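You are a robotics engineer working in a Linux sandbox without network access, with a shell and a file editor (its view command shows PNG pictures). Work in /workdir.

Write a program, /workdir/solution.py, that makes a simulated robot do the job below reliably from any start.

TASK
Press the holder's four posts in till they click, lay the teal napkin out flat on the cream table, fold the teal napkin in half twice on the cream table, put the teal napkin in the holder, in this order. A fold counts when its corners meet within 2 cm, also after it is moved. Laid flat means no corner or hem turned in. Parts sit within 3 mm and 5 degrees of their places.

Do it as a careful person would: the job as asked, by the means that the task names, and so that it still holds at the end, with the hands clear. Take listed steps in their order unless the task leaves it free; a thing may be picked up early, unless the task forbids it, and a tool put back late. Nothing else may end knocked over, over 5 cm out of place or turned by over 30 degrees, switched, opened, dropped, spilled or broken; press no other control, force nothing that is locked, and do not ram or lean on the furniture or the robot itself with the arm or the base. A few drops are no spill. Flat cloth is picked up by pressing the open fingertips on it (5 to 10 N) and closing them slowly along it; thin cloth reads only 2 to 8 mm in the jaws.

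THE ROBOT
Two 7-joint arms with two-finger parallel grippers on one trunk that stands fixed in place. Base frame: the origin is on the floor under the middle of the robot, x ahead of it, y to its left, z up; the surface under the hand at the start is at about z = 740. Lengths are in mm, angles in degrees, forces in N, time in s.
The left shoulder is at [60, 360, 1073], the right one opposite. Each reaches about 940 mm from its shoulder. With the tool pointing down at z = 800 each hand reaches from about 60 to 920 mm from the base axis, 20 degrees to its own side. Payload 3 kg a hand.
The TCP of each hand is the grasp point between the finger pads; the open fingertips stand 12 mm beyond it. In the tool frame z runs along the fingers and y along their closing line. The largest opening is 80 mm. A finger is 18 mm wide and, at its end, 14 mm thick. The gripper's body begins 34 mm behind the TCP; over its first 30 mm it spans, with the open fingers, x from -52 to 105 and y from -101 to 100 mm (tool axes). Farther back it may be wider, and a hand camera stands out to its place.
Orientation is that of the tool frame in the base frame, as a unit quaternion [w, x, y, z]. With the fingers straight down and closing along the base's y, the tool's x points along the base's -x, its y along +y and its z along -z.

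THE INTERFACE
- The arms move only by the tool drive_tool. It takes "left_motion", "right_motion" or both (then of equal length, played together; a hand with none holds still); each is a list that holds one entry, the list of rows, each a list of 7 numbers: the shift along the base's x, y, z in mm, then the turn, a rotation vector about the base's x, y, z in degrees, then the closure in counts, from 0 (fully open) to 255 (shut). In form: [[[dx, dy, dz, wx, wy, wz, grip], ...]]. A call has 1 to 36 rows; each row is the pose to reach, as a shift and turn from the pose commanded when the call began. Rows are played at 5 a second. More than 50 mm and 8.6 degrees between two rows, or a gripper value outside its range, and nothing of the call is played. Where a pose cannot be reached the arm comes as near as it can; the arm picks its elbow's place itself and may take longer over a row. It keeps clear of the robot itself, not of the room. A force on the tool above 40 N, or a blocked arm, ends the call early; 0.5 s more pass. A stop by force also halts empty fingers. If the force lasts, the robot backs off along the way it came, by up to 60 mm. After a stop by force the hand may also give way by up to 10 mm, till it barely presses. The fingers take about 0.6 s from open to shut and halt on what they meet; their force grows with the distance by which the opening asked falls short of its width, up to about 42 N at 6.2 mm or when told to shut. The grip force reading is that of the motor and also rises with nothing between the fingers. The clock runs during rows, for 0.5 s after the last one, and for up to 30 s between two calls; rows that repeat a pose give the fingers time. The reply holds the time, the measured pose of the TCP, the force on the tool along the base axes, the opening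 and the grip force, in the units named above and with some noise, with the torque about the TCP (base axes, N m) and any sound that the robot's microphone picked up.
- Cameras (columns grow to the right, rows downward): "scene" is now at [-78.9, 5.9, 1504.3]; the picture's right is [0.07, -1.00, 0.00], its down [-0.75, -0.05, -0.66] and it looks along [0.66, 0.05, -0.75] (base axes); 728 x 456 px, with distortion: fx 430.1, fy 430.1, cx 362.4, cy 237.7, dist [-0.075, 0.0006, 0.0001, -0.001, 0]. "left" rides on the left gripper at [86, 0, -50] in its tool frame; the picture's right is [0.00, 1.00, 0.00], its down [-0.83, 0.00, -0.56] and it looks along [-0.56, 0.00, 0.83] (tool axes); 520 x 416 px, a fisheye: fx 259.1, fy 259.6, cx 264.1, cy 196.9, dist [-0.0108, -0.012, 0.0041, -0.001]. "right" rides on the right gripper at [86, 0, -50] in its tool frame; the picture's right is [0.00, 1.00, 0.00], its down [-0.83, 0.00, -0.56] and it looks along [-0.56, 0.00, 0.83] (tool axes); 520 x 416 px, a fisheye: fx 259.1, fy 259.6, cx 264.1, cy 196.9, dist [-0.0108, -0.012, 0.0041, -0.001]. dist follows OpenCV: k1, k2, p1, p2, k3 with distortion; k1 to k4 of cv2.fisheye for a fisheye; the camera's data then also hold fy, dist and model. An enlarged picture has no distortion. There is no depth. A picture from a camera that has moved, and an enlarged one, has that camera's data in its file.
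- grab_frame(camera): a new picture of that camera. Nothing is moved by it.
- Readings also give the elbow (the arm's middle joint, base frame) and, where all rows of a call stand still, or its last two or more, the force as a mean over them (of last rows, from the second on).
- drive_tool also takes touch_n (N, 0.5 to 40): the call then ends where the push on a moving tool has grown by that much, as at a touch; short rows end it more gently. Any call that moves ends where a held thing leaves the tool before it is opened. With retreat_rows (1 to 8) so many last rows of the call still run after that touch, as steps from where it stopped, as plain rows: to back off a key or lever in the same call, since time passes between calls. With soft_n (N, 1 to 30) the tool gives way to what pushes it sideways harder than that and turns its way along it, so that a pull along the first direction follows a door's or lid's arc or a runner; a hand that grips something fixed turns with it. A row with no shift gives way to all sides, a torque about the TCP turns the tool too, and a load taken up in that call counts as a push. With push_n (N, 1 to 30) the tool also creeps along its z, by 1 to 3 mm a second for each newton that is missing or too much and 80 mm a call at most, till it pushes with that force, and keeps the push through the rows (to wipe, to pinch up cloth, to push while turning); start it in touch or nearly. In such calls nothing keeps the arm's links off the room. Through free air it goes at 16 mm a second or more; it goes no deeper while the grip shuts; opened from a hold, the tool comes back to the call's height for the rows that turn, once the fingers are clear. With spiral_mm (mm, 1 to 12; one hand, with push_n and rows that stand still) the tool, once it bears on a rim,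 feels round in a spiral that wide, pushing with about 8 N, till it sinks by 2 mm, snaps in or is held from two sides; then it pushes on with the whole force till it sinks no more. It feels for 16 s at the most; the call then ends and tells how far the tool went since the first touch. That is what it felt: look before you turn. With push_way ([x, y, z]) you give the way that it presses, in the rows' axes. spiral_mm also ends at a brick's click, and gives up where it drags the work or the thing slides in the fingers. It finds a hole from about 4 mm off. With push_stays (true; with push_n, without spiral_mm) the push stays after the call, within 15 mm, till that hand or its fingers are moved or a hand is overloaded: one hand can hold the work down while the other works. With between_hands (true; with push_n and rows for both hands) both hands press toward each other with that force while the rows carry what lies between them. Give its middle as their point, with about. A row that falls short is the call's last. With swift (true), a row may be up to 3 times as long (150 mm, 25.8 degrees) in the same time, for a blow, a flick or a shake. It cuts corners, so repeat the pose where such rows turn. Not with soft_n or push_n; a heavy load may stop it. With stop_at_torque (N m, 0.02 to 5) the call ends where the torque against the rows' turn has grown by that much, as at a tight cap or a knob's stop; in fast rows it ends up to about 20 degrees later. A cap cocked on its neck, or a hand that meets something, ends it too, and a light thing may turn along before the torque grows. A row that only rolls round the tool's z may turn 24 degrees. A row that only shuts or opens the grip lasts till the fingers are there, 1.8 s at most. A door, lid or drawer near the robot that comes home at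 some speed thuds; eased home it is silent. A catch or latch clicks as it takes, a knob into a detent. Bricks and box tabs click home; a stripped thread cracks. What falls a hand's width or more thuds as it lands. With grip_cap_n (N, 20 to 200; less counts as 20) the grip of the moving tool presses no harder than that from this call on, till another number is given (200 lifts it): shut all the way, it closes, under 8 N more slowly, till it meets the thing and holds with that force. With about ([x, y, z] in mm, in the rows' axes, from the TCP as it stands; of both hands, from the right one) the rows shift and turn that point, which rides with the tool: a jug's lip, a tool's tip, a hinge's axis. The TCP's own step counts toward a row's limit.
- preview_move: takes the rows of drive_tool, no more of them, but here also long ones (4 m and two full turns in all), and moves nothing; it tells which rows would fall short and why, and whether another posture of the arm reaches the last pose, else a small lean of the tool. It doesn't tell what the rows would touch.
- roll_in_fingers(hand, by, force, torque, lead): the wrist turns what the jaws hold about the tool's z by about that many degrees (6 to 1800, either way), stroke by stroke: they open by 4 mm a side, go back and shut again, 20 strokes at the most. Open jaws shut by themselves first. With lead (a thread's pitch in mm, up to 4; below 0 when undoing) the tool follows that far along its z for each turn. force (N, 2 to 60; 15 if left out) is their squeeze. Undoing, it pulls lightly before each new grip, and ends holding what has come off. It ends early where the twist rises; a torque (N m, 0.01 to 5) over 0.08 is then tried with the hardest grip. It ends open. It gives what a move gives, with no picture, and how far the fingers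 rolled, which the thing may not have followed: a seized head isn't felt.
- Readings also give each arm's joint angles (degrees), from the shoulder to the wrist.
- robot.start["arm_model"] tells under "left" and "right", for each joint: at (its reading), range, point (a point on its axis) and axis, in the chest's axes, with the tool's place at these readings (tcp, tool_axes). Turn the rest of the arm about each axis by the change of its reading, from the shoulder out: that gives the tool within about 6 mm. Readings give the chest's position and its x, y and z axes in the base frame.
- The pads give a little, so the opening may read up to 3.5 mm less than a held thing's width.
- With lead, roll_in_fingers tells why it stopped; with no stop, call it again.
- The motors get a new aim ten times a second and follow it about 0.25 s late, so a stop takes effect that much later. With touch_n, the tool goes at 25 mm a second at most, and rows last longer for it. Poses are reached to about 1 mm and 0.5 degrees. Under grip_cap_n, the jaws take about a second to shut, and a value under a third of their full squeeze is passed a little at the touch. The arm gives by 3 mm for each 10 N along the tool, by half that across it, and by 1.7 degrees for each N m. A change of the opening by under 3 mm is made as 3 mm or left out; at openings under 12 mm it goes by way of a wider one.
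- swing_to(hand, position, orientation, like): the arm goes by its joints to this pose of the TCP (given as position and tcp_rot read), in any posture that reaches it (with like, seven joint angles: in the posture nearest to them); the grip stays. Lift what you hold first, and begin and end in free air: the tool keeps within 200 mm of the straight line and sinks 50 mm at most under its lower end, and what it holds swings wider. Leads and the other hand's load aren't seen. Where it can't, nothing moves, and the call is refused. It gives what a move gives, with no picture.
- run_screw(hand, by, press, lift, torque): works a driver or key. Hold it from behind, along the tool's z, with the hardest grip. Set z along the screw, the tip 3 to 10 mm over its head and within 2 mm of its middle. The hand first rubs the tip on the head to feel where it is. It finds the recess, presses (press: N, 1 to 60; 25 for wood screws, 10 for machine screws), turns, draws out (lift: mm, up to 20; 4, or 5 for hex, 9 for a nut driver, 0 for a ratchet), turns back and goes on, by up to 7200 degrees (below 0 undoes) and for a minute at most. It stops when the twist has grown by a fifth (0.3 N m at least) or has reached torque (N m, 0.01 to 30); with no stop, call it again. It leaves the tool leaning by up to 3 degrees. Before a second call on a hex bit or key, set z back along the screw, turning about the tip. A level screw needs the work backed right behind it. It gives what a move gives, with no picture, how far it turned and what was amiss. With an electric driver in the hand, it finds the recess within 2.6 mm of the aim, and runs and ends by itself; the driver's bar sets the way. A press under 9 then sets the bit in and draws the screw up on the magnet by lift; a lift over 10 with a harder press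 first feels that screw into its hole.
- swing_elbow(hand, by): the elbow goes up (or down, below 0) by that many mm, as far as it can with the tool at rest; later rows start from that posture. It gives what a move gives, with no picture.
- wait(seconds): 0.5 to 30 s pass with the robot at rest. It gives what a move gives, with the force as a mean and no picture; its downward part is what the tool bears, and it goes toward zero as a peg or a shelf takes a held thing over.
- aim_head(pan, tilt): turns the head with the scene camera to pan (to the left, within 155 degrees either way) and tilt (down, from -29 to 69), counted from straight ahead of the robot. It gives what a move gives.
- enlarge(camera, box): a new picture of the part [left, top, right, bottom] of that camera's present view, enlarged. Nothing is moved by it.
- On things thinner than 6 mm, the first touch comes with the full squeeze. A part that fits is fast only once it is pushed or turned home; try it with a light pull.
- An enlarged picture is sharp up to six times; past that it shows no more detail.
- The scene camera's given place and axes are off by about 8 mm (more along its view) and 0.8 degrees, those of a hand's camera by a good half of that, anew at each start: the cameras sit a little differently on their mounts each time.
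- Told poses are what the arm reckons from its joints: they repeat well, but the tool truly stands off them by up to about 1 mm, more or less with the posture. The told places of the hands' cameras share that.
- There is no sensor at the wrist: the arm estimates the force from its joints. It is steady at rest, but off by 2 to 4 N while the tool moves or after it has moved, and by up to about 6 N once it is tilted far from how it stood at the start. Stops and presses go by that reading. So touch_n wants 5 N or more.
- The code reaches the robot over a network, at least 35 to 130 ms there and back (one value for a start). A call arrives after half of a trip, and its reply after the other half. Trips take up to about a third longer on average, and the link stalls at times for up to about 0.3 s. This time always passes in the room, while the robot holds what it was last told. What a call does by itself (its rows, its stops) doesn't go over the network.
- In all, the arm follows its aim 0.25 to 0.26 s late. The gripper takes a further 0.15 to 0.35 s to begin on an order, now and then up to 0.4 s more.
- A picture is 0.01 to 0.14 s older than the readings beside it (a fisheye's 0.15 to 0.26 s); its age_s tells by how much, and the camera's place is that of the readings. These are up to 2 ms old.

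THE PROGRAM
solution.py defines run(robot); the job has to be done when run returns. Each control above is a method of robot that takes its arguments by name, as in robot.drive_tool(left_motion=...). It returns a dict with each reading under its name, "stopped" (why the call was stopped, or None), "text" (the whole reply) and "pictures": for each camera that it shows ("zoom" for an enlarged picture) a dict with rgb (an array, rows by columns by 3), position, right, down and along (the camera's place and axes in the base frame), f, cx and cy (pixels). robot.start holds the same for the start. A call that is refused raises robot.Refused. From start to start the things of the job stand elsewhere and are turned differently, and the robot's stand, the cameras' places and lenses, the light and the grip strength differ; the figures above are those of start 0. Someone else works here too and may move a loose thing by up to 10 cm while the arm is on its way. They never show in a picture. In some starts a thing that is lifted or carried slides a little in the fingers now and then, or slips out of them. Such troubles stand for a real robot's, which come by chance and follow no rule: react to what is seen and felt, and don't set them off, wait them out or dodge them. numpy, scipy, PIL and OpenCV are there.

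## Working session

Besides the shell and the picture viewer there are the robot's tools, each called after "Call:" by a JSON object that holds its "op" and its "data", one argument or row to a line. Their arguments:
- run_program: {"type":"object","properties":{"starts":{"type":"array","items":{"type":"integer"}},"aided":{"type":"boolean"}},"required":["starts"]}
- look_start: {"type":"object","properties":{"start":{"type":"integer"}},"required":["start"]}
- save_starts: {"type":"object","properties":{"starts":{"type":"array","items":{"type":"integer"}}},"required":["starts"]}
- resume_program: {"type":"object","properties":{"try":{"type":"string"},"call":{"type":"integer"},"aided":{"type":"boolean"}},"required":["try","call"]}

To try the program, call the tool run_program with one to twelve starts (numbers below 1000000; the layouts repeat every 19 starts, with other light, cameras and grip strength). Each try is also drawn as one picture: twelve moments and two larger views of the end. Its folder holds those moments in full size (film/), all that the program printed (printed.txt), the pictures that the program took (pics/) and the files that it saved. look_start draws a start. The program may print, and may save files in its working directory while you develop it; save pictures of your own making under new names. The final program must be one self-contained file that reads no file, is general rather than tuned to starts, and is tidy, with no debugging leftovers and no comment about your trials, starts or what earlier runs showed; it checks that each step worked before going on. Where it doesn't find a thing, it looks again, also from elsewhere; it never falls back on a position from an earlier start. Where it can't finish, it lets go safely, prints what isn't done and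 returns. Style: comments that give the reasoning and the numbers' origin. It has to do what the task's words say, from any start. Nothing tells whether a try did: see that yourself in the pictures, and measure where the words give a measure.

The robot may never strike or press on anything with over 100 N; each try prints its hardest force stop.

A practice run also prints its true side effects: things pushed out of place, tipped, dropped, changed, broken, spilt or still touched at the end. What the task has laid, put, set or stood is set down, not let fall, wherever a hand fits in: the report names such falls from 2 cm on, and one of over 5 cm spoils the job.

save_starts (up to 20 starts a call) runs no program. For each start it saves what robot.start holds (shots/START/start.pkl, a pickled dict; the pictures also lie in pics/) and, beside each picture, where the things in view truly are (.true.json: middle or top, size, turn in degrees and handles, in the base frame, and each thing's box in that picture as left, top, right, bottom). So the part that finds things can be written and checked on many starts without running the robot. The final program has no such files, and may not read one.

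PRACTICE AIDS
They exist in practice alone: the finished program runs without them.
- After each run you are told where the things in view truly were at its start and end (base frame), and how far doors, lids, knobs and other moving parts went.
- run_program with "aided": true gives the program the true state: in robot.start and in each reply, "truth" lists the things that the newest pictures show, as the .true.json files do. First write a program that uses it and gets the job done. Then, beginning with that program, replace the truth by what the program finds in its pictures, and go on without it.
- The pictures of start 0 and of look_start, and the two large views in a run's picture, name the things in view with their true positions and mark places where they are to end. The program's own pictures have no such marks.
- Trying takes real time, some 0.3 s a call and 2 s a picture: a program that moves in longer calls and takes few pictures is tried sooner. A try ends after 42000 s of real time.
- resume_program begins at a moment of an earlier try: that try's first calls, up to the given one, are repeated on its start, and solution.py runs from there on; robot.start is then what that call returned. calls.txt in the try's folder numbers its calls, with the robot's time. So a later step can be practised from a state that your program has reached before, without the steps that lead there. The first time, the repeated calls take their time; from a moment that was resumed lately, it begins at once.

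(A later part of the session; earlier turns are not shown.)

View /workdir/v/a.png

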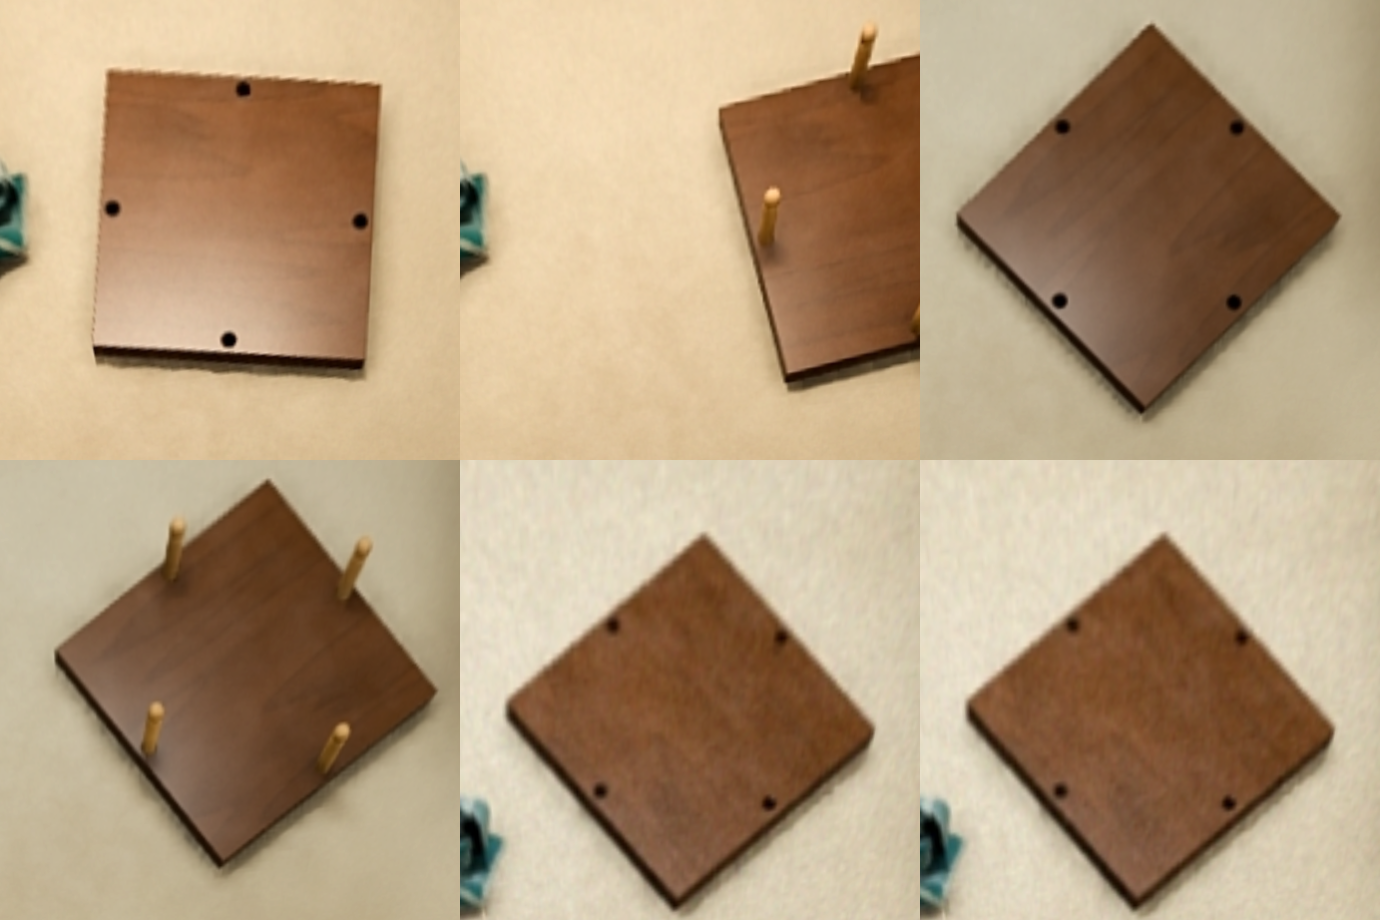

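```bash
cd /workdir && python3 - <<'E'
p='src/b_vision.py'; t=open(p).read()
t=t.replace('''def box_edges(view, feature, pose, size, top_z, reach):
    """Points (place, side) of a flat box's outline, where the feature falls off outward."""''','''def box_edges(view, feature, pose, size, top_z, reach, light=None):
    """Points (place, side) of a flat box's outline, where the feature falls off outward."""''')
t=t.replace('''        # Where the camera sees the side face, the outline is that face's lower edge.
        z = TABLE_Z if (view.eye[:2] - a) @ out > 0 else top_z
''','''        # Where the camera sees the side face, the outline is that face's lower edge. A dark face runs
        # into its shadow there, so with `light` given the step from the top to the face is taken.
        slant = (view.eye[:2] - a) @ out / (view.eye[2] - top_z)
        image, z = (light, top_z) if light is not None and slant > 0.2 else (feature, TABLE_Z if slant > 0 else top_z)
''')
t=t.replace("view.sample(lines, feature), 3.0","view.sample(lines, image), 3.0")
t=t.replace("def fit_box(view, feature, pose, size, top_z, reaches, slack):","def fit_box(view, feature, pose, size, top_z, reaches, slack, light=None):")
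t=t.replace("edges = box_edges(view, feature, pose, size, top_z, reach)","edges = box_edges(view, feature, pose, size, top_z, reach, light)")
t=t.replace("(28.0, 12.0, 6.0), 3.0)","(28.0, 12.0, 8.0), 4.0, t[..., 2])")
t=t.replace('''MOUNT_SPREAD = {"scene": np.repeat([0.8, 8.0], 3), "left": np.repeat([0.5, 5.0], 3),
                "right": np.repeat([0.5, 5.0], 3)}''','''MOUNT_SPREAD = {camera: share * np.array([0.8, 0.8, 0.8, 8.0, 8.0, 20.0])
                for camera, share in (("scene", 1.0), ("left", 0.6), ("right", 0.6))}''')
t=t.replace("# What the description gives for the cameras' mount errors: degrees, then mm.","# The cameras' mount errors by the description: degrees, then mm, most along the view.")
a=t.index('def post_outline'); b=t.index('def beech_map')
t=t[:a]+'''def post_contrast(view, logs, feet, axes):
    """How sharply the colour changes across the outlines of posts with these feet and axes (n by 3)."""
    sight = feet + POST_LENGTH / 2 * axes - view.eye
    across = np.cross(axes, sight)
    across /= np.linalg.norm(across, axis=1, keepdims=True)
    over = np.cross(sight, across)
    over /= np.linalg.norm(over, axis=1, keepdims=True)
    ball = POST_LENGTH - POST_RADIUS
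    # Two sides above the part that a hole takes, and the round top.
    marks = np.array([(t, side, 0) for side in (-1, 1) for t in np.linspace(18, ball, 10)]
                     + [(ball, *heading(a)) for a in np.linspace(25, 155, 10)])
    spine = feet[:, None] + marks[:, :1] * axes[:, None]
    outward = marks[:, 1:2] * across[:, None] + marks[:, 2:] * over[:, None]
    step = np.linalg.norm(view.sample(spine + (POST_RADIUS - 1) * outward, logs)
                          - view.sample(spine + (POST_RADIUS + 1) * outward, logs), axis=-1)
    return np.sqrt(step * seen(view, spine + 9 * outward)).mean(1) ** 2


def find_upright_post(view, guess, foot_z, reach):
    """The place of the upright post within `reach` of a guess, or None."""
    logs, place = tints(view) * np.float32([3, 3, 1]), np.asarray(guess[:2], float)
    for half, step in ((reach, 1.0), (1.5, 0.25)):
        feet = Chart(place, half, step).grid(foot_z).reshape(-1, 3)
        score = post_contrast(view, logs, feet, np.tile(UP, (len(feet), 1)))
        place = feet[score.argmax(), :2]
    log("   post", place, "score", round(float(score.max()), 2))  # DEV
    return place if score.max() > 0.15 else None


'''+t[b:]
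open(p,'w').write(t)
E
cat > /tmp/t4.py <<'E'
import sys,re; sys.path.insert(0,'/workdir/src')
from dev import *
S=load_mod(); S.log=lambda *a: out.append(a)
def mounts(d):
    l=[x for x in open(d+'/log.txt') if 'mounts' in x][0]
    return {c:np.array([float(v) for v in re.findall(r'-?[\d.]+',s)]) for c,s in re.findall(r"'(\w+)': array\(\[([^\]]*)\]",l)}
for s in (0,1,5,7,15,16,17,18):
  d=f'/workdir/runs/010_start{s}'; L=layout(s); M=mounts(d)
  table=np.array([*L['cream table']['top'][:2],0.]); H=L['napkin holder']; Ht=np.array([*H['centre'][:2],S.wrap(H['yaw'],90)])
  fs=sorted(glob.glob(d+'/pics/*.png'))[3:]
  res=[]
  for f in fs[:7]:
    c=f.split('_')[-1][:-4]
    v=S.View(pic(f),M.get(c,np.zeros(6))); cr=S.cream_of(v,S.placed(S.rectangle(*S.TABLE_SIZE),table)); out=[]
    h=S.find_holder(v,cr,table); res.append(None if h is None else (h-Ht)[:2].round().astype(int).tolist())
  print(s,res)
  f=[f for f in fs[7:] if 'left' in f][0]; v=S.View(pic(f),M['left']); res=[]
  for p in L['posts']:
    out=[]; q=S.find_upright_post(v,np.array(p[:2])+[5,-4],744,15); res.append(((out[0][1]-p[:2]).round(1).tolist(),out[0][3]))
  out=[]; S.find_upright_post(v,np.array(p[:2])+[0,-40],744,15)
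  print('    ',res,'none:',out[0][3])
E
python3 /tmp/t4.py
```

```text
0 [[-2, -1], [-2, 1], [-1, 1], [1, 0], [-1, 0], [-1, -1], [1, -1]]
     [([-0.2, 0.5], 1.64), ([-0.2, -0.2], 1.1), ([0.5, 0.2], 1.26), ([-2.0, -0.5], 1.11)] none: 0.06
1 [[0, -1], [-2, 0], [-2, 1], [0, 1], [-3, 1], [-2, -1], [2, 1]]
     [([1.2, -0.5], 0.94), ([1.0, -0.5], 1.12), ([1.0, -0.2], 1.27), ([-7.0, 0.0], 0.89)] none: 0.1
5 [[-2, 0], [-5, 0], [-1, -1], [0, 0], [-1, 0], [-1, -1], [0, -2]]
     [([1.2, 0.8], 0.71), ([1.0, 0.8], 0.87), ([0.8, 0.8], 0.9), ([0.5, -0.5], 0.94)] none: 0.26
7 [[-1, -2], [-3, -2], [-1, 0], [0, -2], [-2, 0], [-1, -1], [0, -1]]
     [([1.5, -0.2], 2.11), ([1.8, -1.0], 1.38), ([2.0, -1.0], 1.73), ([1.2, -1.5], 1.31)] none: 0.05
15 [[-3, -1], [-2, 1], [0, 1], [0, 0], [-2, 0], [-3, -1], [-1, -1]]
     [([-1.2, 1.0], 1.33), ([-1.5, 0.2], 1.15), ([-1.2, 0.5], 1.06), ([-1.0, -0.5], 1.06)] none: 0.05
16 [[-2, 0], [-2, -1], [0, 1], [0, -1], [-1, -1], [0, -2], [0, -2]]
     [([1.8, 0.2], 0.76), ([0.2, 0.2], 0.97), ([15.0, -15.2], 1.09), ([-10.0, -12.8], 1.06)] none: 0.89
17 [[-27, -5], [-4, -2], [-2, -1], [-1, 1], [-3, -1], [-4, -2], [-2, -1]]
     [([-0.5, 0.5], 0.87), ([-1.0, -0.2], 0.94), ([-0.5, -1.0], 1.12), ([-9.2, -5.8], 0.4)] none: 0.17
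18 [[-2, 0], [-1, 1], [-2, 0], [0, -1], [0, -1], [-1, -1], [1, -2]]
     [([2.0, 1.2], 0.72), ([2.0, 0.8], 1.07), ([1.5, 0.8], 1.04), ([1.8, -0.2], 1.09)] none: 0.06
```

```bash
cd /workdir && python3 - <<'E'
p='src/b_vision.py'; t=open(p).read()
a=t.index('def post_contrast'); b=t.index('def beech_map')
t=t[:a]+'''def post_contrast(view, colours, feet, axes):
    """How well posts with these feet and axes (n by 3) fit: beech inside, a change of colour all round."""
    sight = feet + POST_LENGTH / 2 * axes - view.eye
    across = np.cross(axes, sight)
    across /= np.linalg.norm(across, axis=1, keepdims=True)
    over = np.cross(sight, across)
    over /= np.linalg.norm(over, axis=1, keepdims=True)
    ball = POST_LENGTH - POST_RADIUS
    # Ten marks each on the two sides, above the part that a hole takes, and on the round top.
    marks = np.array([(t, side, 0) for side in (-1, 1) for t in np.linspace(18, ball, 10)]
                     + [(ball, *heading(a)) for a in np.linspace(25, 155, 10)])
    spine = feet[:, None] + marks[:, :1] * axes[:, None]
    outward = marks[:, 1:2] * across[:, None] + marks[:, 2:] * over[:, None]
    inside, outside = (view.sample(spine + (POST_RADIUS + s) * outward, colours) for s in (-1.2, 1.2))
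    step = np.linalg.norm((inside - outside) * [3, 3, 1], axis=-1)
    step = step / (step + 0.5) * np.clip(inside[..., 0] / 0.1, 0, 1) * seen(view, spine + 9 * outward)
    return np.cbrt(step.reshape(-1, 3, 10).mean(2).prod(1))


def find_upright_post(view, cream, guess, foot_z, reach):
    """The place of the upright post within `reach` of a guess, or None."""
    colours, place = tints(view, cream), np.asarray(guess[:2], float)
    for half, step in ((reach, 1.0), (1.5, 0.25)):
        feet = Chart(place, half, step).grid(foot_z).reshape(-1, 3)
        score = post_contrast(view, colours, feet, np.tile(UP, (len(feet), 1)))
        place = feet[score.argmax(), :2]
    log("   post", place, "score", round(float(score.max()), 2))  # DEV
    return place if score.max() > 0.35 else None


'''+t[b:]
open(p,'w').write(t)
E
sed -i "s/res=\[\]\n  for p/X/; s/S.find_upright_post(v,/S.find_upright_post(v,S.cream_of(v,S.placed(S.rectangle(*S.TABLE_SIZE),table)),/g; s/  print(s,res)/  pass/" /tmp/t4.py; python3 /tmp/t4.py
```

```text
     [([-0.2, 0.5], 0.75), ([-0.2, 0.0], 0.65), ([0.5, 0.5], 0.7), ([-2.0, 0.0], 0.69)] none: 0.01
     [([1.0, -0.8], 0.63), ([0.8, -0.2], 0.66), ([0.2, 0.0], 0.71), ([-7.8, 0.5], 0.65)] none: 0.0
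     [([1.5, 0.2], 0.59), ([1.2, 1.0], 0.62), ([0.5, 0.8], 0.63), ([0.5, -0.2], 0.66)] none: 0.35
     [([1.5, -0.2], 0.78), ([1.8, -0.8], 0.67), ([1.8, -0.5], 0.73), ([-8.8, 1.0], 0.71)] none: 0.0
     [([-2.0, 1.0], 0.66), ([-1.5, 0.2], 0.68), ([-1.2, 0.8], 0.66), ([-1.2, 0.0], 0.68)] none: 0.02
     [([1.8, 0.8], 0.52), ([0.2, 0.5], 0.59), ([1.0, -0.2], 0.65), ([-0.8, 0.0], 0.65)] none: 0.0
     [([-0.5, 0.5], 0.64), ([-1.0, 0.0], 0.62), ([-1.0, -1.0], 0.66), ([-11.5, -16.2], 0.17)] none: 0.15
     [([1.5, 0.8], 0.49), ([2.0, 0.5], 0.66), ([1.5, 0.8], 0.67), ([1.8, 0.0], 0.69)] none: 0.02
```

```bash
cd /workdir && python3 - <<'E'
p='src/a_core.py'; t=open(p).read()
t=t.replace('''        self.scene_picture = None
''','')
t=t.replace('''        return View(picture, self.mount[camera])
''','''        return View(picture, self.mount[camera])

    def enlarge(self, view, points):
        """The part of the head's present view that holds these points, enlarged."""
        pixels = view.project(points)
        box = np.r_[np.maximum(pixels.min(0), 0), np.minimum(pixels.max(0), view.size - 1)]
        reply = self.note(self.robot.enlarge(camera="scene", box=[int(v) for v in box]))
        return View(reply["pictures"]["zoom"], self.mount["scene"])
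''')
t=t.replace('''def reaches(hand, pose):
    low, high = ROLL_RANGE[hand]
    return ARM_MIN <= stretch(hand, pose) <= ARM_MAX and low <= pose.yaw - bearing(hand, pose.p) <= high''','''def reaches(hand, pose, spare=0.0):
    low, high = ROLL_RANGE[hand]
    return (ARM_MIN + spare <= stretch(hand, pose) <= ARM_MAX - spare
            and low <= pose.yaw - bearing(hand, pose.p) <= high)''')
open(p,'w').write(t)

p='src/c_room.py'; t=open(p).read()
t=t.replace('''turns=range(-180, 181, 5), tilts=(0,)):''','''turns=range(-180, 181, 5), tilts=(0,), spare=0.0):''')
t=t.replace('''if reaches(hand, pose) and self.wall_gap(pose) > -10]''','''if reaches(hand, pose, spare) and self.wall_gap(pose) > -10]''')
t=t.replace('''        sight("scene", scene)
''','''        sight("scene", self.rig.enlarge(scene, [at(p, HOLDER_Z) for p in placed(rectangle(400, 400), self.holder)]))
''')
t=t.replace('''        if min(sum(s[0] == hand for s in sightings) for hand in HANDS) < 4:
            return False
        mounts, holder = fit_mounts(sightings, self.holder)
        self.rig.mount.update(mounts)
        self.find_things()
        if dist(holder[:2], self.holder[:2]) < 8:
            self.holder = holder
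        return True
''','''        if min(sum(s[0] == camera for s in sightings) for camera in self.rig.mount) < 3:
            return False
        mounts, holder = fit_mounts(sightings, self.holder)
        self.rig.mount.update(mounts)
        self.find_things()
        if dist(holder[:2], self.holder[:2]) < 8:
            self.holder = holder
        return True
''')
a=t.index('    def slide_holder('); b=t.index('    def sight_block(')
t=t[:a]+'''    def grip_post(self, hand, pose, foot_z):
        """Shuts the jaws on the upright post near that pose, after a last look; False if it isn't there."""
        self.travel(hand, pose.at_height(foot_z + POST_LENGTH + 47), opening=POST_JAWS, rest=1)
        place = find_upright_post(self.look(hand), self.cream[hand], pose.p, foot_z, 16.0)
        if place is None:
            return False
        pose = Pose(at(place, pose.p[2]), pose.yaw, pose.lean)
        above = pose.at_height(foot_z + POST_LENGTH + TIP + 6)
        self.rig.go({hand: above})
        self.settle(hand, above)
        self.rig.go({hand: pose}, touch_n=8)
        if self.rig.pose(hand).p[2] < above.p[2] - 15:     # past the post's top, so it is between the fingers
            self.settle(hand, pose)
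            self.rig.set_jaws([hand], 0.0, rows=2)
        log("  grip", hand, pose, "w", self.rig.width(hand), "t", self.rig.now["time_s"])  # DEV
        if not self.holds_post(hand):
            self.let_go_post(hand)
        return self.holds_post(hand)

    def holds_post(self, hand):
        return abs(self.rig.width(hand) - 2 * POST_RADIUS) < 3.0

    def let_go_post(self, hand):
        self.rig.set_jaws([hand], POST_JAWS, rows=3)
        self.rig.go({hand: self.rig.pose(hand).at_height(TRAVEL_Z)}, speed=150)

    def slide_holder(self, goal, near=10.0, square=5.0):
        """Slides the holder by a seated post to within `near` mm and `square` degrees of a pose."""
        for _ in range(6):
            self.refind_holder()
            log("  slide: holder", self.holder, "goal", goal, devtruth(self.rig, "napkin holder"), "t", self.rig.now["time_s"])  # DEV
            if dist(self.holder[:2], goal[:2]) < near and abs(self.holder[2] - goal[2]) < square:
                return True
            move = next(filter(None, (self.holder_move(hand, self.holder + part * (goal - self.holder))
                                      for part in (1.0, 0.5) for hand in HANDS[::-1])), None)
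            if move is None:
                return False
            hand, start, end = move
            if self.grip_post(hand, start, POST_FOOT_Z):
                self.rig.go({hand: end}, speed=60)
                log("    slid", start, end, self.rig.force(hand), self.rig.now[hand + "_ft_torque"])  # DEV
                self.let_go_post(hand)
        return False

    def holder_move(self, hand, goal):
        """(hand, pose at a post, pose at that post's goal), or None.

        A round post turns in the jaws under about 0.25 N m, so the one is taken about which the
        table's friction has the least moment: in line with the shift, or off it to suit the turn.
        """
        shift, turn = goal[:2] - self.holder[:2], goal[2] - self.holder[2]
        spin = 103.0 ** 2 * math.radians(turn)      # friction acts 103 mm from such a square's middle on average

        def moment(k):
            arms = [placed(HOLES[k], pose) - pose[:2] for pose in (self.holder, goal)]
            return max(abs(spin - left_of(arm) @ shift) for arm in arms)

        for k in sorted(self.seated, key=moment):
            here, there = (at(placed(HOLES[k], pose), HOLDER_GRIP_Z) for pose in (self.holder, goal))
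            for swing in sorted(range(-100, 101, 10), key=abs):
                yaw = bearing(hand, here) + swing - turn / 2
                ends = Pose(here, yaw), Pose(there, yaw + turn)
                if all(reaches(hand, pose, 5.0) and self.wall_gap(pose) > 5 for pose in ends):
                    return (hand, *ends)
        return None

'''+t[b:]
t=t.replace("HOLDER_GRIP_Z = 792.0 ","POST_JAWS = 32.0    # leaves 9 mm a side round a post\nHOLDER_GRIP_Z = 792.0 ")
open(p,'w').write(t)
E
cat > src/d_posts.py <<'E'
# ---- Step 1: the posts ----

POST_HOLD = 41.0    # the TCP above a held post's foot: the post's top stays 6 mm under the palm
STRAIGHT_DOWN = [0.0, 0.0, -1.0]


def snapped(reply):
    return "snap" in str(reply.get("heard"))


class Posts:
    """Takes the posts from their block and presses them into the holder."""

    def __init__(self, room):
        self.room, self.rig = room, room.rig
        self.in_block = set(range(4))

    def pose_over(self, hand, place, z, tilt=0.0, spare=0.0):
        """The pose that has a held post's foot at that place and height, or None."""
        return self.room.pose_at(hand, at(place, z + POST_HOLD), tilts=(tilt,), spare=spare)

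    def pick(self, hand, pose, foot_z):
        """Takes the upright post at that pose and lifts it clear."""
        if not self.room.grip_post(hand, pose, foot_z):
            return False
        self.rig.go({hand: self.rig.pose(hand).moved(22 * UP)}, speed=50)
        self.rig.go({hand: self.rig.pose(hand).at_height(TRAVEL_Z)})
        return self.room.holds_post(hand)

    def take_from_block(self):
        """Takes the farthest post with the left hand, which may tilt for those close to its shoulder."""
        self.room.sight_block()
        places = placed(SEATS, self.room.block)
        seat = max(self.in_block, key=lambda k: dist(places[k], SHOULDER["left"][:2]))
        # Within 55 degrees of crosswise, the fingers pass between the neighbours.
        pose = self.room.pose_at("left", at(places[seat], POST_FOOT_Z + POST_HOLD), wrap(self.room.block[2], 180),
                                 range(-55, 56, 5), (0, -10, -20, -30))
        if pose is None:
            raise Trouble("a post in the block is out of reach")
        if self.pick("left", pose, POST_FOOT_Z):
            self.in_block.remove(seat)
        return self.room.holds_post("left")

    def relay_spot(self):
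        """Open table that both hands reach, where a post can stand while the hands change."""
        chart = Chart(self.room.table, np.array([360.0, 510.0]), 5.0)
        teal = self.room.teal_on_table(self.room.look("scene"), "scene", chart)
        space = ndimage.distance_transform_edt(self.room.free_table(chart) & ~teal) * chart.step
        places = chart.grid(0)[..., :2]
        for hand in HANDS:
            radius = np.linalg.norm(places - SHOULDER[hand][:2], axis=-1)
            space[(radius > 740) | (radius < 350)] = 0
        score = np.minimum(space, 80) - 0.02 * np.linalg.norm(places - self.room.holder[:2], axis=-1)
        return places[np.unravel_index(score.argmax(), score.shape)]

    def bear(self, hand, pose):
        """Lowers the held post till its foot bears, and tells whether it clicked on the way.

        It begins 34 mm up, since the post may have slid down in the fingers. A touch can be
        a false one, so a light push finishes the way.
        """
        self.rig.go({hand: pose.moved(34 * UP)}, rest=1)
        self.room.settle(hand, pose.moved(34 * UP))
        replies = [self.rig.go({hand: pose.moved(-16 * UP)}, touch_n=6),
                   self.rig.set_jaws([hand], 0.0, rest=5, push_n=5, push_way=STRAIGHT_DOWN)]
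        log("  bear", self.rig.pose(hand), self.rig.force(hand))  # DEV
        return any(map(snapped, replies))

    def stand(self, hand, spot):
        """Stands the held post on the table and leaves it."""
        pose = self.pose_over(hand, spot, TABLE_Z, self.rig.pose(hand).tilt)
        if pose is None or not self.room.travel(hand, pose.moved(34 * UP)) or not self.room.holds_post(hand):
            return False
        self.bear(hand, pose)
        self.room.let_go_post(hand)
        return True

    def press_home(self, hand, pose, feel):
        """Sets the held post into the hole at that pose and presses it till it clicks."""
        def height():
            return self.rig.pose(hand).p[2]

        def press(**options):
            reply = self.rig.set_jaws([hand], 0.0, rest=6, push_n=30, push_way=STRAIGHT_DOWN, **options)
            log("  push", options, self.rig.pose(hand), self.rig.force(hand), snapped(reply), "t", self.rig.now["time_s"])  # DEV
            return snapped(reply)

        if self.bear(hand, pose):
            return True
        # The foot drops 10 mm into the hole before it meets the catch. If the hand stays higher, the
        # foot is on the rim or the post has slid in the fingers: a touch beside the hole tells which.
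        rim = pose.p[2]
        if height() > rim - 5:
            self.rig.go({hand: pose.moved(34 * UP)}, speed=80)
            self.bear(hand, pose.moved(at(22 * unit(self.room.holder[:2] - pose.p[:2]), 0)))
            rim = height()
            self.rig.go({hand: self.rig.pose(hand).moved(15 * UP)}, speed=80)
            if self.bear(hand, pose):
                return True
        # Feeling round is kept for the rim: with the foot in the hole it only drags the holder.
        if height() > rim - 5 and press(spiral_mm=feel):
            return True
        return rim - 15 < height() < rim - 5 and (press() or press())

    def insert(self, hand, hole):
        """Presses the held post into that hole; True once it has clicked."""
        tilt = self.rig.pose(hand).tilt
        for attempt in range(4):
            place = placed(HOLES[hole], self.room.holder)
            pose = self.pose_over(hand, place, HOLDER_Z, tilt)
            if pose is None:
                return False
            # From 15 mm back and 60 mm up, the camera sees the hole past the post's foot.
            self.room.travel(hand, pose.moved(at(-15 * heading(pose.yaw), 60)), rest=1)
            if not self.room.holds_post(hand):
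                return False
            found = find_hole(self.room.look(hand), place, 14.0)
            log("  hole", hole, place, "seen", found, devtruth(self.rig, "beech post"))  # DEV
            if found is None:
                self.room.refind_holder()
            elif self.press_home(hand, Pose(at(found, pose.p[2]), pose.yaw, pose.lean), 5 + 2 * attempt):
                self.room.let_go_post(hand)
                self.room.seated.add(hole)
                return True
            else:
                self.rig.go({hand: self.rig.pose(hand).moved(30 * UP)}, speed=50)
        return False

    def reached_by(self, hand, hole, tilt=0.0):
        place = placed(HOLES[hole], self.room.holder)
        return all(self.pose_over(hand, place, HOLDER_Z + lift, tilt, spare=5.0) for lift in (0, 60))

    def next_hole(self):
        """An empty hole within reach; if there is none, the holder is drawn nearer."""
        for _ in range(3):
            empty = sorted(set(range(4)) - self.room.seated,
                           key=lambda k: -dist(placed(HOLES[k], self.room.holder), SHOULDER["left"][:2]))
            for hand in HANDS:
                for hole in empty:
                    if self.reached_by(hand, hole):
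                        return hole
            # 620 mm from the shoulder, every hole lies within the 765 that a hand reaches upright.
            self.room.slide_holder(np.r_[within_reach("right", self.room.holder, 620.0), self.room.holder[2]], 20, 20)
        raise Trouble("a hole of the holder is out of reach")

    def run(self):
        for _ in range(10):
            if len(self.room.seated) == 4:
                return
            hole = self.next_hole()
            if not self.take_from_block():
                continue
            hand = "left"
            if not self.reached_by(hand, hole, self.rig.pose(hand).tilt):
                spot = self.relay_spot()
                if not self.stand("left", spot):
                    raise Trouble("lost a post")
                hand = "left" if self.reached_by("left", hole) else "right"
                self.room.park([OTHER[hand]])
                if not self.pick(hand, self.pose_over(hand, spot, TABLE_Z + 1), TABLE_Z):
                    raise Trouble("lost a post")
            if not self.insert(hand, hole):
                raise Trouble("lost a post")
            if hand == "right":
                self.room.park(["right"])
E
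python3 src/build.py z1.py
```

```text
997 lines
```

Call:
{"op": "run_program", "data": {
  "starts": [5,7,17,1,15,32],
  "aided": true
}}

```text
start 5: the program ran to its end; ended at 304 s after 178 calls; force stops 0; side effects: none; picture: runs/011_start5/film.png
truly, at the start (base frame, mm): napkin holder middle [602.0, -277.0, 749.0], turned 7.0 degrees; beech post middle [330.0, 329.0, 778.0], turned -54.0 degrees; beech post middle [370.0, 358.0, 778.0], turned -54.0 degrees; beech post middle [411.0, 387.0, 778.0], turned -54.0 degrees; beech post middle [452.0, 417.0, 778.0], turned -54.0 degrees; teal napkin middle [506.0, 133.0, 764.0], its own corners [[424.0, 162.0, 741.0], [468.0, 17.0, 742.0], [467.0, 158.0, 798.0], [529.0, 254.0, 741.0]], 18% lying open; cream table top [620.0, 20.0, 740.0], turned -90.0 degrees; holder top [602.0, -277.0, 758.0], turned 7.0 degrees; drilled block middle [391.0, 373.0, 749.0], turned -54.0 degrees
truly, at the end (base frame, mm): napkin holder middle [605.0, -334.0, 749.0], turned 1.0 degrees; beech post middle [483.0, -337.0, 779.0], turned 114.0 degrees; beech post middle [727.0, -331.0, 779.0], turned -160.0 degrees; beech post middle [608.0, -456.0, 779.0], turned 119.0 degrees; beech post middle [602.0, -212.0, 779.0], turned -165.0 degrees; teal napkin middle [506.0, 133.0, 764.0], its own corners [[424.0, 162.0, 741.0], [468.0, 17.0, 742.0], [467.0, 158.0, 798.0], [529.0, 254.0, 741.0]], 18% lying open; cream table top [620.0, 20.0, 740.0], turned -90.0 degrees; holder top [605.0, -334.0, 758.0], turned 1.0 degrees; drink can ring pull middle [553.0, -623.0, 1024.0], turned to -0.0 degrees (shut 0.0, open 100.0); drink can middle [548.0, -620.0, 968.0], turned -120.0 degrees
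truly, parts that move: drink can ring pull turns from 0 (shut) to 100 (open) degrees: -0 at the start, -0 to -0 on the way, -0 at the end
aside True
{0, 1, 2, 3} 315 303.5

start 7: the program ran to its end; ended at 193 s after 102 calls; force stops 0; side effects: nh post is still touched; picture: runs/011_start7/film.png
truly, at the start (base frame, mm): napkin holder middle [490.0, -12.0, 749.0], turned 87.0 degrees; beech post middle [468.0, 519.0, 778.0], turned -102.0 degrees; beech post middle [517.0, 509.0, 778.0], turned -102.0 degrees; beech post middle [566.0, 498.0, 778.0], turned -102.0 degrees; beech post middle [614.0, 488.0, 778.0], turned -102.0 degrees; teal napkin middle [484.0, 291.0, 764.0], its own corners [[411.0, 277.0, 741.0], [541.0, 198.0, 746.0], [450.0, 296.0, 812.0], [418.0, 423.0, 741.0]], 18% lying open; cream table top [570.0, 120.0, 740.0], turned -90.0 degrees; holder top [490.0, -12.0, 758.0], turned 87.0 degrees; drilled block middle [541.0, 504.0, 749.0], turned -102.0 degrees
truly, at the end (base frame, mm): napkin holder middle [489.0, -10.0, 749.0], turned 87.0 degrees; beech post middle [468.0, 519.0, 778.0], turned -102.0 degrees; beech post middle [517.0, 509.0, 778.0], turned -102.0 degrees; beech post middle [420.0, 380.0, 1256.0], turned -93.0 degrees; beech post middle [611.0, -17.0, 779.0], turned -124.0 degrees; teal napkin middle [484.0, 291.0, 764.0], its own corners [[411.0, 277.0, 741.0], [541.0, 198.0, 746.0], [450.0, 296.0, 812.0], [418.0, 423.0, 741.0]], 18% lying open; cream table top [570.0, 120.0, 740.0], turned -90.0 degrees; holder top [489.0, -10.0, 758.0], turned 87.0 degrees; drink can ring pull middle [503.0, -523.0, 1024.0], turned to -0.0 degrees (shut 0.0, open 100.0); drink can middle [498.0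, -520.0, 968.0], turned -120.0 degrees
truly, parts that move: drink can ring pull turns from 0 (shut) to 100 (open) degrees: -0 at the start, -0 to -0 on the way, -0 at the end
trouble lost a post
{0} 233 193.3

start 17: the program ran to its end; ended at 339 s after 194 calls; force stops 0; side effects: none; picture: runs/011_start17/film.png
truly, at the start (base frame, mm): napkin holder middle [789.0, -148.0, 749.0], turned -139.0 degrees; beech post middle [635.0, 333.0, 778.0], turned -59.0 degrees; beech post middle [678.0, 359.0, 778.0], turned -59.0 degrees; beech post middle [720.0, 385.0, 778.0], turned -59.0 degrees; beech post middle [763.0, 410.0, 778.0], turned -59.0 degrees; teal napkin middle [638.0, 153.0, 761.0], its own corners [[578.0, 132.0, 741.0], [674.0, 39.0, 742.0], [628.0, 227.0, 783.0], [602.0, 302.0, 741.0]], 20% lying open; cream table top [770.0, 20.0, 740.0], turned -90.0 degrees; holder top [789.0, -148.0, 758.0], turned -139.0 degrees; drilled block middle [699.0, 372.0, 749.0], turned -59.0 degrees
truly, at the end (base frame, mm): napkin holder middle [660.0, -340.0, 749.0], turned -177.0 degrees; beech post middle [782.0, -334.0, 779.0], turned -174.0 degrees; beech post middle [666.0, -462.0, 779.0], turned 173.0 degrees; beech post middle [654.0, -218.0, 779.0], turned -161.0 degrees; beech post middle [538.0, -346.0, 779.0], turned 150.0 degrees; teal napkin middle [638.0, 153.0, 761.0], its own corners [[578.0, 132.0, 741.0], [674.0, 39.0, 742.0], [628.0, 227.0, 783.0], [602.0, 302.0, 741.0]], 20% lying open; cream table top [770.0, 20.0, 740.0], turned -90.0 degrees; holder top [660.0, -340.0, 758.0], turned -177.0 degrees
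truly, parts that move: drink can ring pull turns from 0 (shut) to 100 (open) degrees: -0 at the start, -0 to -0 on the way, -0 at the end
aside True
{0, 1, 2, 3} 335 338.7

start 1: the program ran to its end; ended at 248 s after 129 calls; force stops 0; side effects: nh post is still touched; picture: runs/011_start1/film.png
truly, at the start (base frame, mm): napkin holder middle [653.0, -169.0, 749.0], turned 137.0 degrees; beech post middle [431.0, 416.0, 778.0], turned -102.0 degrees; beech post middle [480.0, 405.0, 778.0], turned -102.0 degrees; beech post middle [529.0, 394.0, 778.0], turned -102.0 degrees; beech post middle [578.0, 384.0, 778.0], turned -102.0 degrees; teal napkin middle [605.0, 169.0, 763.0], its own corners [[535.0, 127.0, 744.0], [669.0, 75.0, 741.0], [593.0, 183.0, 806.0], [507.0, 269.0, 741.0]], 19% lying open; cream table top [670.0, 20.0, 740.0], turned -90.0 degrees; holder top [653.0, -169.0, 758.0], turned 137.0 degrees; drilled block middle [505.0, 400.0, 749.0], turned -102.0 degrees
truly, at the end (base frame, mm): napkin holder middle [651.0, -169.0, 749.0], turned 136.0 degrees; beech post middle [432.0, 417.0, 778.0], turned -100.0 degrees; beech post middle [481.0, 408.0, 778.0], turned -99.0 degrees; beech post middle [419.0, -330.0, 1253.0], turned 159.0 degrees; beech post middle [564.0, -84.0, 779.0], turned -132.0 degrees; teal napkin middle [605.0, 169.0, 763.0], its own corners [[535.0, 127.0, 744.0], [669.0, 75.0, 741.0], [593.0, 183.0, 806.0], [507.0, 269.0, 741.0]], 19% lying open; cream table top [670.0, 20.0, 740.0], turned -90.0 degrees; holder top [651.0, -169.0, 758.0], turned 136.0 degrees; drink can ring pull middle [603.0, -623.0, 1024.0], turned to -0.0 degrees (shut 0.0, open 100.0); drink can middle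 [598.0, -620.0, 968.0], turned -120.0 degrees
truly, parts that move: drink can ring pull turns from 0 (shut) to 100 (open) degrees: -0 at the start, -0 to -0 on the way, -0 at the end
trouble lost a post
{2} 297 248.2

start 15: the program ran to its end; ended at 203 s after 106 calls; force stops 0; side effects: nh post is still touched; picture: runs/011_start15/film.png
truly, at the start (base frame, mm): napkin holder middle [468.0, -175.0, 749.0], turned -46.0 degrees; beech post middle [492.0, 334.0, 778.0], turned -92.0 degrees; beech post middle [542.0, 333.0, 778.0], turned -92.0 degrees; beech post middle [592.0, 331.0, 778.0], turned -92.0 degrees; beech post middle [641.0, 330.0, 778.0], turned -92.0 degrees; teal napkin middle [533.0, 186.0, 760.0], its own corners [[474.0, 135.0, 746.0], [595.0, 81.0, 748.0], [514.0, 290.0, 769.0], [414.0, 277.0, 741.0]], 23% lying open; cream table top [570.0, 20.0, 740.0], turned -90.0 degrees; holder top [468.0, -175.0, 758.0], turned -46.0 degrees; drilled block middle [567.0, 332.0, 749.0], turned -92.0 degrees
truly, at the end (base frame, mm): napkin holder middle [464.0, -175.0, 749.0], turned -45.0 degrees; beech post middle [492.0, 334.0, 778.0], turned -93.0 degrees; beech post middle [542.0, 331.0, 778.0], turned -93.0 degrees; beech post middle [423.0, 380.0, 1255.0], turned -86.0 degrees; beech post middle [377.0, -261.0, 779.0], turned -151.0 degrees; teal napkin middle [533.0, 186.0, 760.0], its own corners [[474.0, 135.0, 746.0], [595.0, 81.0, 748.0], [514.0, 290.0, 769.0], [414.0, 277.0, 741.0]], 23% lying open; cream table top [570.0, 20.0, 740.0], turned -90.0 degrees; holder top [464.0, -175.0, 758.0], turned -45.0 degrees; drink can ring pull middle [503.0, -623.0, 1024.0], turned to -0.0 degrees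 (shut 0.0, open 100.0); drink can middle [498.0, -620.0, 968.0], turned -120.0 degrees
truly, parts that move: drink can ring pull turns from 0 (shut) to 100 (open) degrees: -0 at the start, -0 to -0 on the way, -0 at the end
trouble lost a post
{3} 244 202.7

start 32: the program ran to its end; ended at 68 s after 42 calls; force stops 0; side effects: none; picture: runs/011_start32/film.png
truly, at the start (base frame, mm): napkin holder middle [694.0, -195.0, 749.0], turned -16.0 degrees; beech post middle [601.0, 320.0, 778.0], turned -79.0 degrees; beech post middle [650.0, 330.0, 779.0], turned -79.0 degrees; beech post middle [699.0, 339.0, 778.0], turned -79.0 degrees; beech post middle [748.0, 349.0, 778.0], turned -79.0 degrees; teal napkin middle [655.0, 217.0, 766.0], its own corners [[589.0, 202.0, 741.0], [706.0, 115.0, 753.0], [639.0, 191.0, 812.0], [574.0, 306.0, 779.0]], 16% lying open; cream table top [770.0, 20.0, 740.0], turned -90.0 degrees; holder top [694.0, -195.0, 758.0], turned -16.0 degrees; drilled block middle [674.0, 335.0, 749.0], turned -79.0 degrees
truly, at the end (base frame, mm): napkin holder middle [694.0, -195.0, 749.0], turned -16.0 degrees; beech post middle [601.0, 320.0, 778.0], turned -79.0 degrees; beech post middle [650.0, 330.0, 779.0], turned -79.0 degrees; beech post middle [699.0, 339.0, 778.0], turned -79.0 degrees; beech post middle [606.0, -48.0, 765.0], turned -14.0 degrees; teal napkin middle [655.0, 217.0, 766.0], its own corners [[589.0, 202.0, 741.0], [706.0, 115.0, 753.0], [639.0, 191.0, 812.0], [574.0, 306.0, 779.0]], 16% lying open; cream table top [770.0, 20.0, 740.0], turned -90.0 degrees; holder top [694.0, -195.0, 758.0], turned -16.0 degrees
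truly, parts that move: drink can ring pull turns from 0 (shut) to 100 (open) degrees: -0 at the start, -0 to -0 on the way, -0 at the end
trouble lost a post
set() 65 68.4
```

```bash
cd /workdir && cat > src/lg.sh <<'E'
#!/bin/bash
# usage: lg.sh RUNDIR [head lines] [width]
grep -v '   holder \[\|mounts\|   block \[' $1/log.txt | sed 's/; the commanded pose.*{/ {/; s/the force on the tool changed by as much as was asked/touch/; s/stopped in //; s/  */ /g' | cut -c1-${3:-170} | sed -n "${2:-1,40}p"
E
chmod +x src/lg.sh; for s in 32 7 1; do echo == $s; src/lg.sh runs/011_start$s 1,34 | grep -v touch; done
```

```text
== 32
 elbow left 98 -> [261.9, 260.0, 1309.1] [16.0, 30.3, 28.9, 94.8, -19.4, 45.7, -103.7]
survey True [768. 18. 0.] [ 693.4 -194.1 -15.6] [718. 350.5 3. ] 43.0
 post [755.9 350.2] score 0.17
 post [749.8 348.9] score 0.73
 grip left <[749.8 348.9 785. ] yaw 10 lean [0. 0.]> w 14.0 t 58.6
 stop: row 13 (left hand): the held thing left the tool {'left': <[596.2 -68.2 890.5] yaw -36 lean [-0. -0.1]>}
== 7
 elbow left 100 -> [197.0, 307.1, 1365.1] [-1.8, 14.3, 44.4, 115.9, -12.2, 54.3, -106.6]
 elbow left -95 -> [-34.0, 290.0, 1378.1] [-25.7, -34.8, 15.8, 124.2, 9.2, 89.5, -12.4]
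survey True [572. 118. 0.] [489.9 -12.5 -3.2] [537. 493. -15.] 40.3
 post [616.3 487. ] score 0.79
 grip left <[616.3 487. 785. ] yaw -13 lean [ 0. -0.]> w 14.0 t 52.6
 hole 0 [610.7 -19.2] seen [611.1 -18.8] [([468.0, 519.0, 778.0], 0, -102.0), ([517.0, 509.0, 778.0], 0, -102.0), ([566.0, 498.0, 778.0], 0, -102.0), ([599.0, -9.0, 852.0
 bear <[610.9 -18.6 790. ] yaw -35 lean [ 0.2 -0.1]> [-1.1 -0.6 0.3]
 push {} <[611.7 -19.3 785.7] yaw -35 lean [ 0.5 -0.3]> [-11.7 6.8 30.5] True t 66.3
 post [570.1 496.9] score 0.8
 grip left <[570.1 496.9 785. ] yaw -7 lean [ 0. -0.]> w 13.9 t 82.2
 hole 3 [ 483.2 -133.3] seen [ 483.9 -132.7] [([468.0, 519.0, 778.0], 0, -102.0), ([517.0, 509.0, 778.0], 0, -102.0), ([472.0, -117.0, 852.0], 0, -144.0), ([612.0, -17.0,
 bear <[ 484.1 -132.9 799.1] yaw -49 lean [-0.5 0.3]> [-1.5 0.3 4. ]
 bear <[ 485.3 -111.4 799.1] yaw -49 lean [0.2 0.2]> [-1.9 0.8 4.6]
 bear <[ 483.5 -133.2 798.7] yaw -49 lean [0.1 0.3]> [-1.1 1.6 4.3]
 push {'spiral_mm': 5} <[ 489. -132.1 796.3] yaw -50 lean [0. 0.4]> [-0.4 0.4 6.7] False t 126.4
 hole 3 [ 483.2 -133.3] seen [ 483.3 -133.8] [([468.0, 519.0, 778.0], 0, -102.0), ([517.0, 509.0, 778.0], 0, -102.0), ([470.0, -115.0, 856.0], 14, -150.0), ([611.0, -17.0
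 bear <[ 484. -134. 796.4] yaw -49 lean [0. 0.]> [-0.9 2.4 5.7]
 bear <[ 484.9 -111.6 796.1] yaw -50 lean [-0.2 0.5]> [-0.1 0.2 3.8]
 bear <[ 483.3 -134.4 795.9] yaw -49 lean [-0.4 0.3]> [-1.4 0.9 4.1]
 push {'spiral_mm': 7} <[ 481.3 -129.7 787.1] yaw -46 lean [-0.6 0.1]> [-1.7 -1.4 6.9] False t 167.2
 push {} <[ 482.5 -129.6 770.8] yaw -46 lean [-0.1 0. ]> [-5.7 7.1 29.1] False t 169.2
 push {} <[ 482.5 -129.6 770.7] yaw -46 lean [ 0.1 -0. ]> [-6.2 7.5 29.3] False t 171.1
 hole 3 [ 483.2 -133.3] seen [ 482.3 -133. ] [([468.0, 519.0, 778.0], 0, -102.0), ([517.0, 509.0, 778.0], 0, -102.0), ([468.0, -113.0, 863.0], 71, -143.0), ([611.0, -17.0
 bear <[ 482. -133.3 773.1] yaw -49 lean [-0. -0.1]> [ 1. -1.2 -0.4]
 hole 3 [ 483.2 -133.3] seen [ 482.2 -132.5] [([468.0, 519.0, 778.0], 0, -102.0), ([517.0, 509.0, 778.0], 0, -102.0), ([468.0, -112.0, 864.0], 71, -143.0), ([611.0, -17.0
 bear <[ 482.7 -133. 770.8] yaw -49 lean [ 0.1 -0.2]> [-1.5 -1.6 1.1]
== 1
 elbow left 98 -> [248.2, 234.1, 1308.0] [28.9, 29.6, 13.7, 91.0, -8.6, 50.7, -109.8]
survey True [668. 18. 1.] [ 652.6 -168.7 -43.1] [500.5 393. -12. ] 38.7
 post [580. 384.5] score 0.78
 grip left <[580. 384.5 785. ] yaw -12 lean [ 0. -0.]> w 13.9 t 53.8
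 hole 2 [564.3 -86. ] seen [565.3 -84.7] [([432.0, 416.0, 778.0], 0, -102.0), ([481.0, 406.0, 778.0], 0, -101.0), ([530.0, 396.0, 778.0], 0, -101.0), ([552.0, -75.0, 851.
 bear <[565.4 -85.2 788. ] yaw -41 lean [ 0.6 -0.1]> [ 0.9 -0.2 1.1]
 push {} <[566.3 -85.7 785.7] yaw -41 lean [ 0.8 -0.3]> [-6.8 6.8 31.2] True t 69.2
 post [532. 397.] score 0.76
 grip left <[532. 397. 785.] yaw -6 lean [ 0. -0.]> w 13.9 t 84.0
 bear <[488.1 -32. 781.6] yaw -42 lean [-0.1 0.1]> [0.1 0.2 5. ]
 post [489.5 -28.8] score 0.73
 grip right <[489.5 -28.8 782. ] yaw 37 lean [0. 0.]> w 13.9 t 114.4
 hole 0 [ 741. -251.4] seen [ 741.1 -251.9] [([432.0, 417.0, 778.0], 0, -100.0), ([481.0, 408.0, 778.0], 0, -99.0), ([723.0, -255.0, 851.0], 1, -172.0), ([565.0, -84.0, 7
 bear <[ 741.4 -251.2 799.2] yaw 9 lean [-0.4 -0.1]> [-2.5 -0.6 4.2]
 bear <[ 725. -236.9 799.4] yaw 9 lean [-0.1 0.1]> [-1.9 0.3 6.1]
 bear <[ 741.7 -251.8 799.2] yaw 9 lean [-0.2 0.1]> [-1.7 -1.1 3.8]
 push {'spiral_mm': 5} <[ 747. -249.4 797.6] yaw 8 lean [0.2 0.4]> [0.4 1.9 5.8] False t 157.4
 hole 0 [ 741. -251.4] seen [ 741.8 -253.2] [([432.0, 417.0, 778.0], 0, -100.0), ([481.0, 408.0, 778.0], 0, -99.0), ([722.0, -254.0, 854.0], 8, 178.0), ([565.0, -84.0, 77
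 bear <[ 742.5 -252.9 797.7] yaw 9 lean [0. 0.]> [-0.3 -1.1 5.3]
 bear <[ 726.3 -237.8 798. ] yaw 9 lean [-0.3 -0. ]> [-2. -0.5 5.3]
 bear <[ 742.3 -252.2 797.6] yaw 9 lean [0.1 0. ]> [-3.6 -0.5 5.3]
 push {'spiral_mm': 7} <[ 739.4 -248.6 794.4] yaw 9 lean [ 0.1 -0.4]> [-0.4 -2.8 6.9] False t 195.4
 hole 0 [ 741. -251.4] seen [ 740.7 -253.6] [([432.0, 417.0, 778.0], 0, -100.0), ([481.0, 408.0, 778.0], 0, -99.0), ([719.0, -255.0, 857.0], 24, 177.0), ([564.0, -84.0, 7
 bear <[ 740.7 -254. 794.3] yaw 10 lean [-0.2 -0. ]> [-1.4 -0.7 5.9]
```

```bash
cd /workdir && tail -8 runs/011_start32/calls.txt | cut -c1-200; grep mounts runs/011_start32/log.txt; cat > src/x3.py <<'E'
def run(robot):
    room=Room(robot); rig=room.rig; room.table=np.array([770,20,0.])
    v=rig.look('scene')
    rig.enlarge(v,[at(p,758) for p in placed(rectangle(120,120),(606,-48,0))])
    log(devtruth(rig,'beech post'))
    for yaw,z in((-14,850),(-104,850),(-60,820)):
        room.travel('left',Pose([606,-48,z],yaw),rest=2,opening=60.)
        rig.look('left'); log([x for x in rig.now['truth'] if x['name']=='beech post'] if isinstance(rig.now['truth'],list) else rig.now['truth'])
E
python3 src/build.py x3.py
```

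```text
35 54.5 s drive_tool
36 56.9 s drive_tool
37 58.6 s drive_tool
38 60.0 s drive_tool
39 61.3 s drive_tool
40 64.5 s drive_tool
41 68.4 s drive_tool
42 68.5 s grab_frame
   mounts {'left': array([ 0.1,  0.1, -0. , -1.2, -4.2, -1.6]), 'right': array([-0.5,  0.3, -0. , -2.3, -0.7,  2.4]), 'scene': array([-0.5,  0.4, -0.7, 11.2, -2.5,  9.6])} rms 0.57 n 27 holder [ 693.4 -194.1  -15.6]
992 lines
```

Call:
{"op": "resume_program", "data": {
  "try": "runs/011_start32",
  "call": 42,
  "aided": true
}}

```text
start 32: the program ran to its end; ended at 82 s after 9 calls; force stops 0; side effects: none; picture: runs/012_start32/film.png
truly, at the start (base frame, mm): napkin holder middle [694.0, -195.0, 749.0], turned -16.0 degrees; beech post middle [601.0, 320.0, 778.0], turned -79.0 degrees; beech post middle [650.0, 330.0, 779.0], turned -79.0 degrees; beech post middle [699.0, 339.0, 778.0], turned -79.0 degrees; beech post middle [748.0, 349.0, 778.0], turned -79.0 degrees; teal napkin middle [655.0, 217.0, 766.0], its own corners [[589.0, 202.0, 741.0], [706.0, 115.0, 753.0], [639.0, 191.0, 812.0], [574.0, 306.0, 779.0]], 16% lying open; cream table top [770.0, 20.0, 740.0], turned -90.0 degrees; holder top [694.0, -195.0, 758.0], turned -16.0 degrees; drilled block middle [674.0, 335.0, 749.0], turned -79.0 degrees
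truly, at the end (base frame, mm): napkin holder middle [694.0, -195.0, 749.0], turned -16.0 degrees; beech post middle [601.0, 320.0, 778.0], turned -79.0 degrees; beech post middle [650.0, 330.0, 779.0], turned -79.0 degrees; beech post middle [606.0, -48.0, 765.0], turned -14.0 degrees; teal napkin middle [655.0, 217.0, 766.0], its own corners [[589.0, 202.0, 741.0], [706.0, 115.0, 753.0], [639.0, 191.0, 812.0], [574.0, 306.0, 779.0]], 16% lying open; cream table top [770.0, 20.0, 740.0], turned -90.0 degrees; holder top [694.0, -195.0, 758.0], turned -16.0 degrees; drilled block middle [674.0, 335.0, 749.0], turned -79.0 degrees
truly, parts that move: drink can ring pull turns from 0 (shut) to 100 (open) degrees: -0 at the start, -0 to -0 on the way, -0 at the end
```

```bash
cd /workdir && ls runs/012_start32/pics; cut -c1-600 runs/012_start32/log.txt | head -3; python3 - <<'E'
import sys; sys.path.insert(0,'/workdir/src')
from dev import *
S=load_mod()
ims=[]
for f in sorted(glob.glob('/workdir/runs/012_start32/pics/*.png')):
    if '000_' in f: continue
    v=S.View(pic(f))
    if 'scene' in f: continue
    ims.append(v.sample(S.Chart((606,-48),55.,.3).grid(765))*1.3)
for f in sorted(glob.glob('/workdir/runs/011_start7/pics/*left.png'))[5:6]+sorted(glob.glob('/workdir/runs/011_start1/pics/*right.png'))[4:5]:
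    im=pic(f)['rgb']; ims.append(cv2.resize(im[120:303,172:355],None,fx=2,fy=2,interpolation=cv2.INTER_CUBIC)*1.3)
sheet(ims,3)
E
```

```text
053_scene.json
053_scene.png
054_scene.json
054_scene.png
055_zoom.json
055_zoom.png
057_left.json
057_left.png
061_left.json
061_left.png
063_left.json
063_left.png
[([601.0, 320.0, 778.0], 0, -79.0), ([650.0, 330.0, 779.0], 0, -79.0), ([699.0, 339.0, 778.0], 0, -79.0), ([606.0, -48.0, 765.0], 90, -14.0)]
[{'name': 'beech post', 'centre': [601.0, 320.0, 778.0], 'size': [14.0, 14.0, 69.0], 'yaw': -79.0, 'tilt': 0, 'foot_top_z': [744.0, 813.0]}, {'name': 'beech post', 'centre': [650.0, 330.0, 779.0], 'size': [14.0, 14.0, 69.0], 'yaw': -79.0, 'tilt': 0, 'foot_top_z': [744.0, 813.0]}, {'name': 'beech post', 'centre': [699.0, 339.0, 778.0], 'size': [14.0, 14.0, 69.0], 'yaw': -79.0, 'tilt': 0, 'foot_top_z': [744.0, 813.0]}, {'name': 'beech post', 'centre': [606.0, -48.0, 765.0], 'size': [14.0, 14.0, 69.0], 'yaw': -14.0, 'tilt': 90, 'foot_top_z': [757.0, 773.0]}]
   elbow left 108 -> [292.0, 233.1, 1263.9] [24.4, 39.9, 14.2, 95.5, -12.2, 46.3, -60.2]
```

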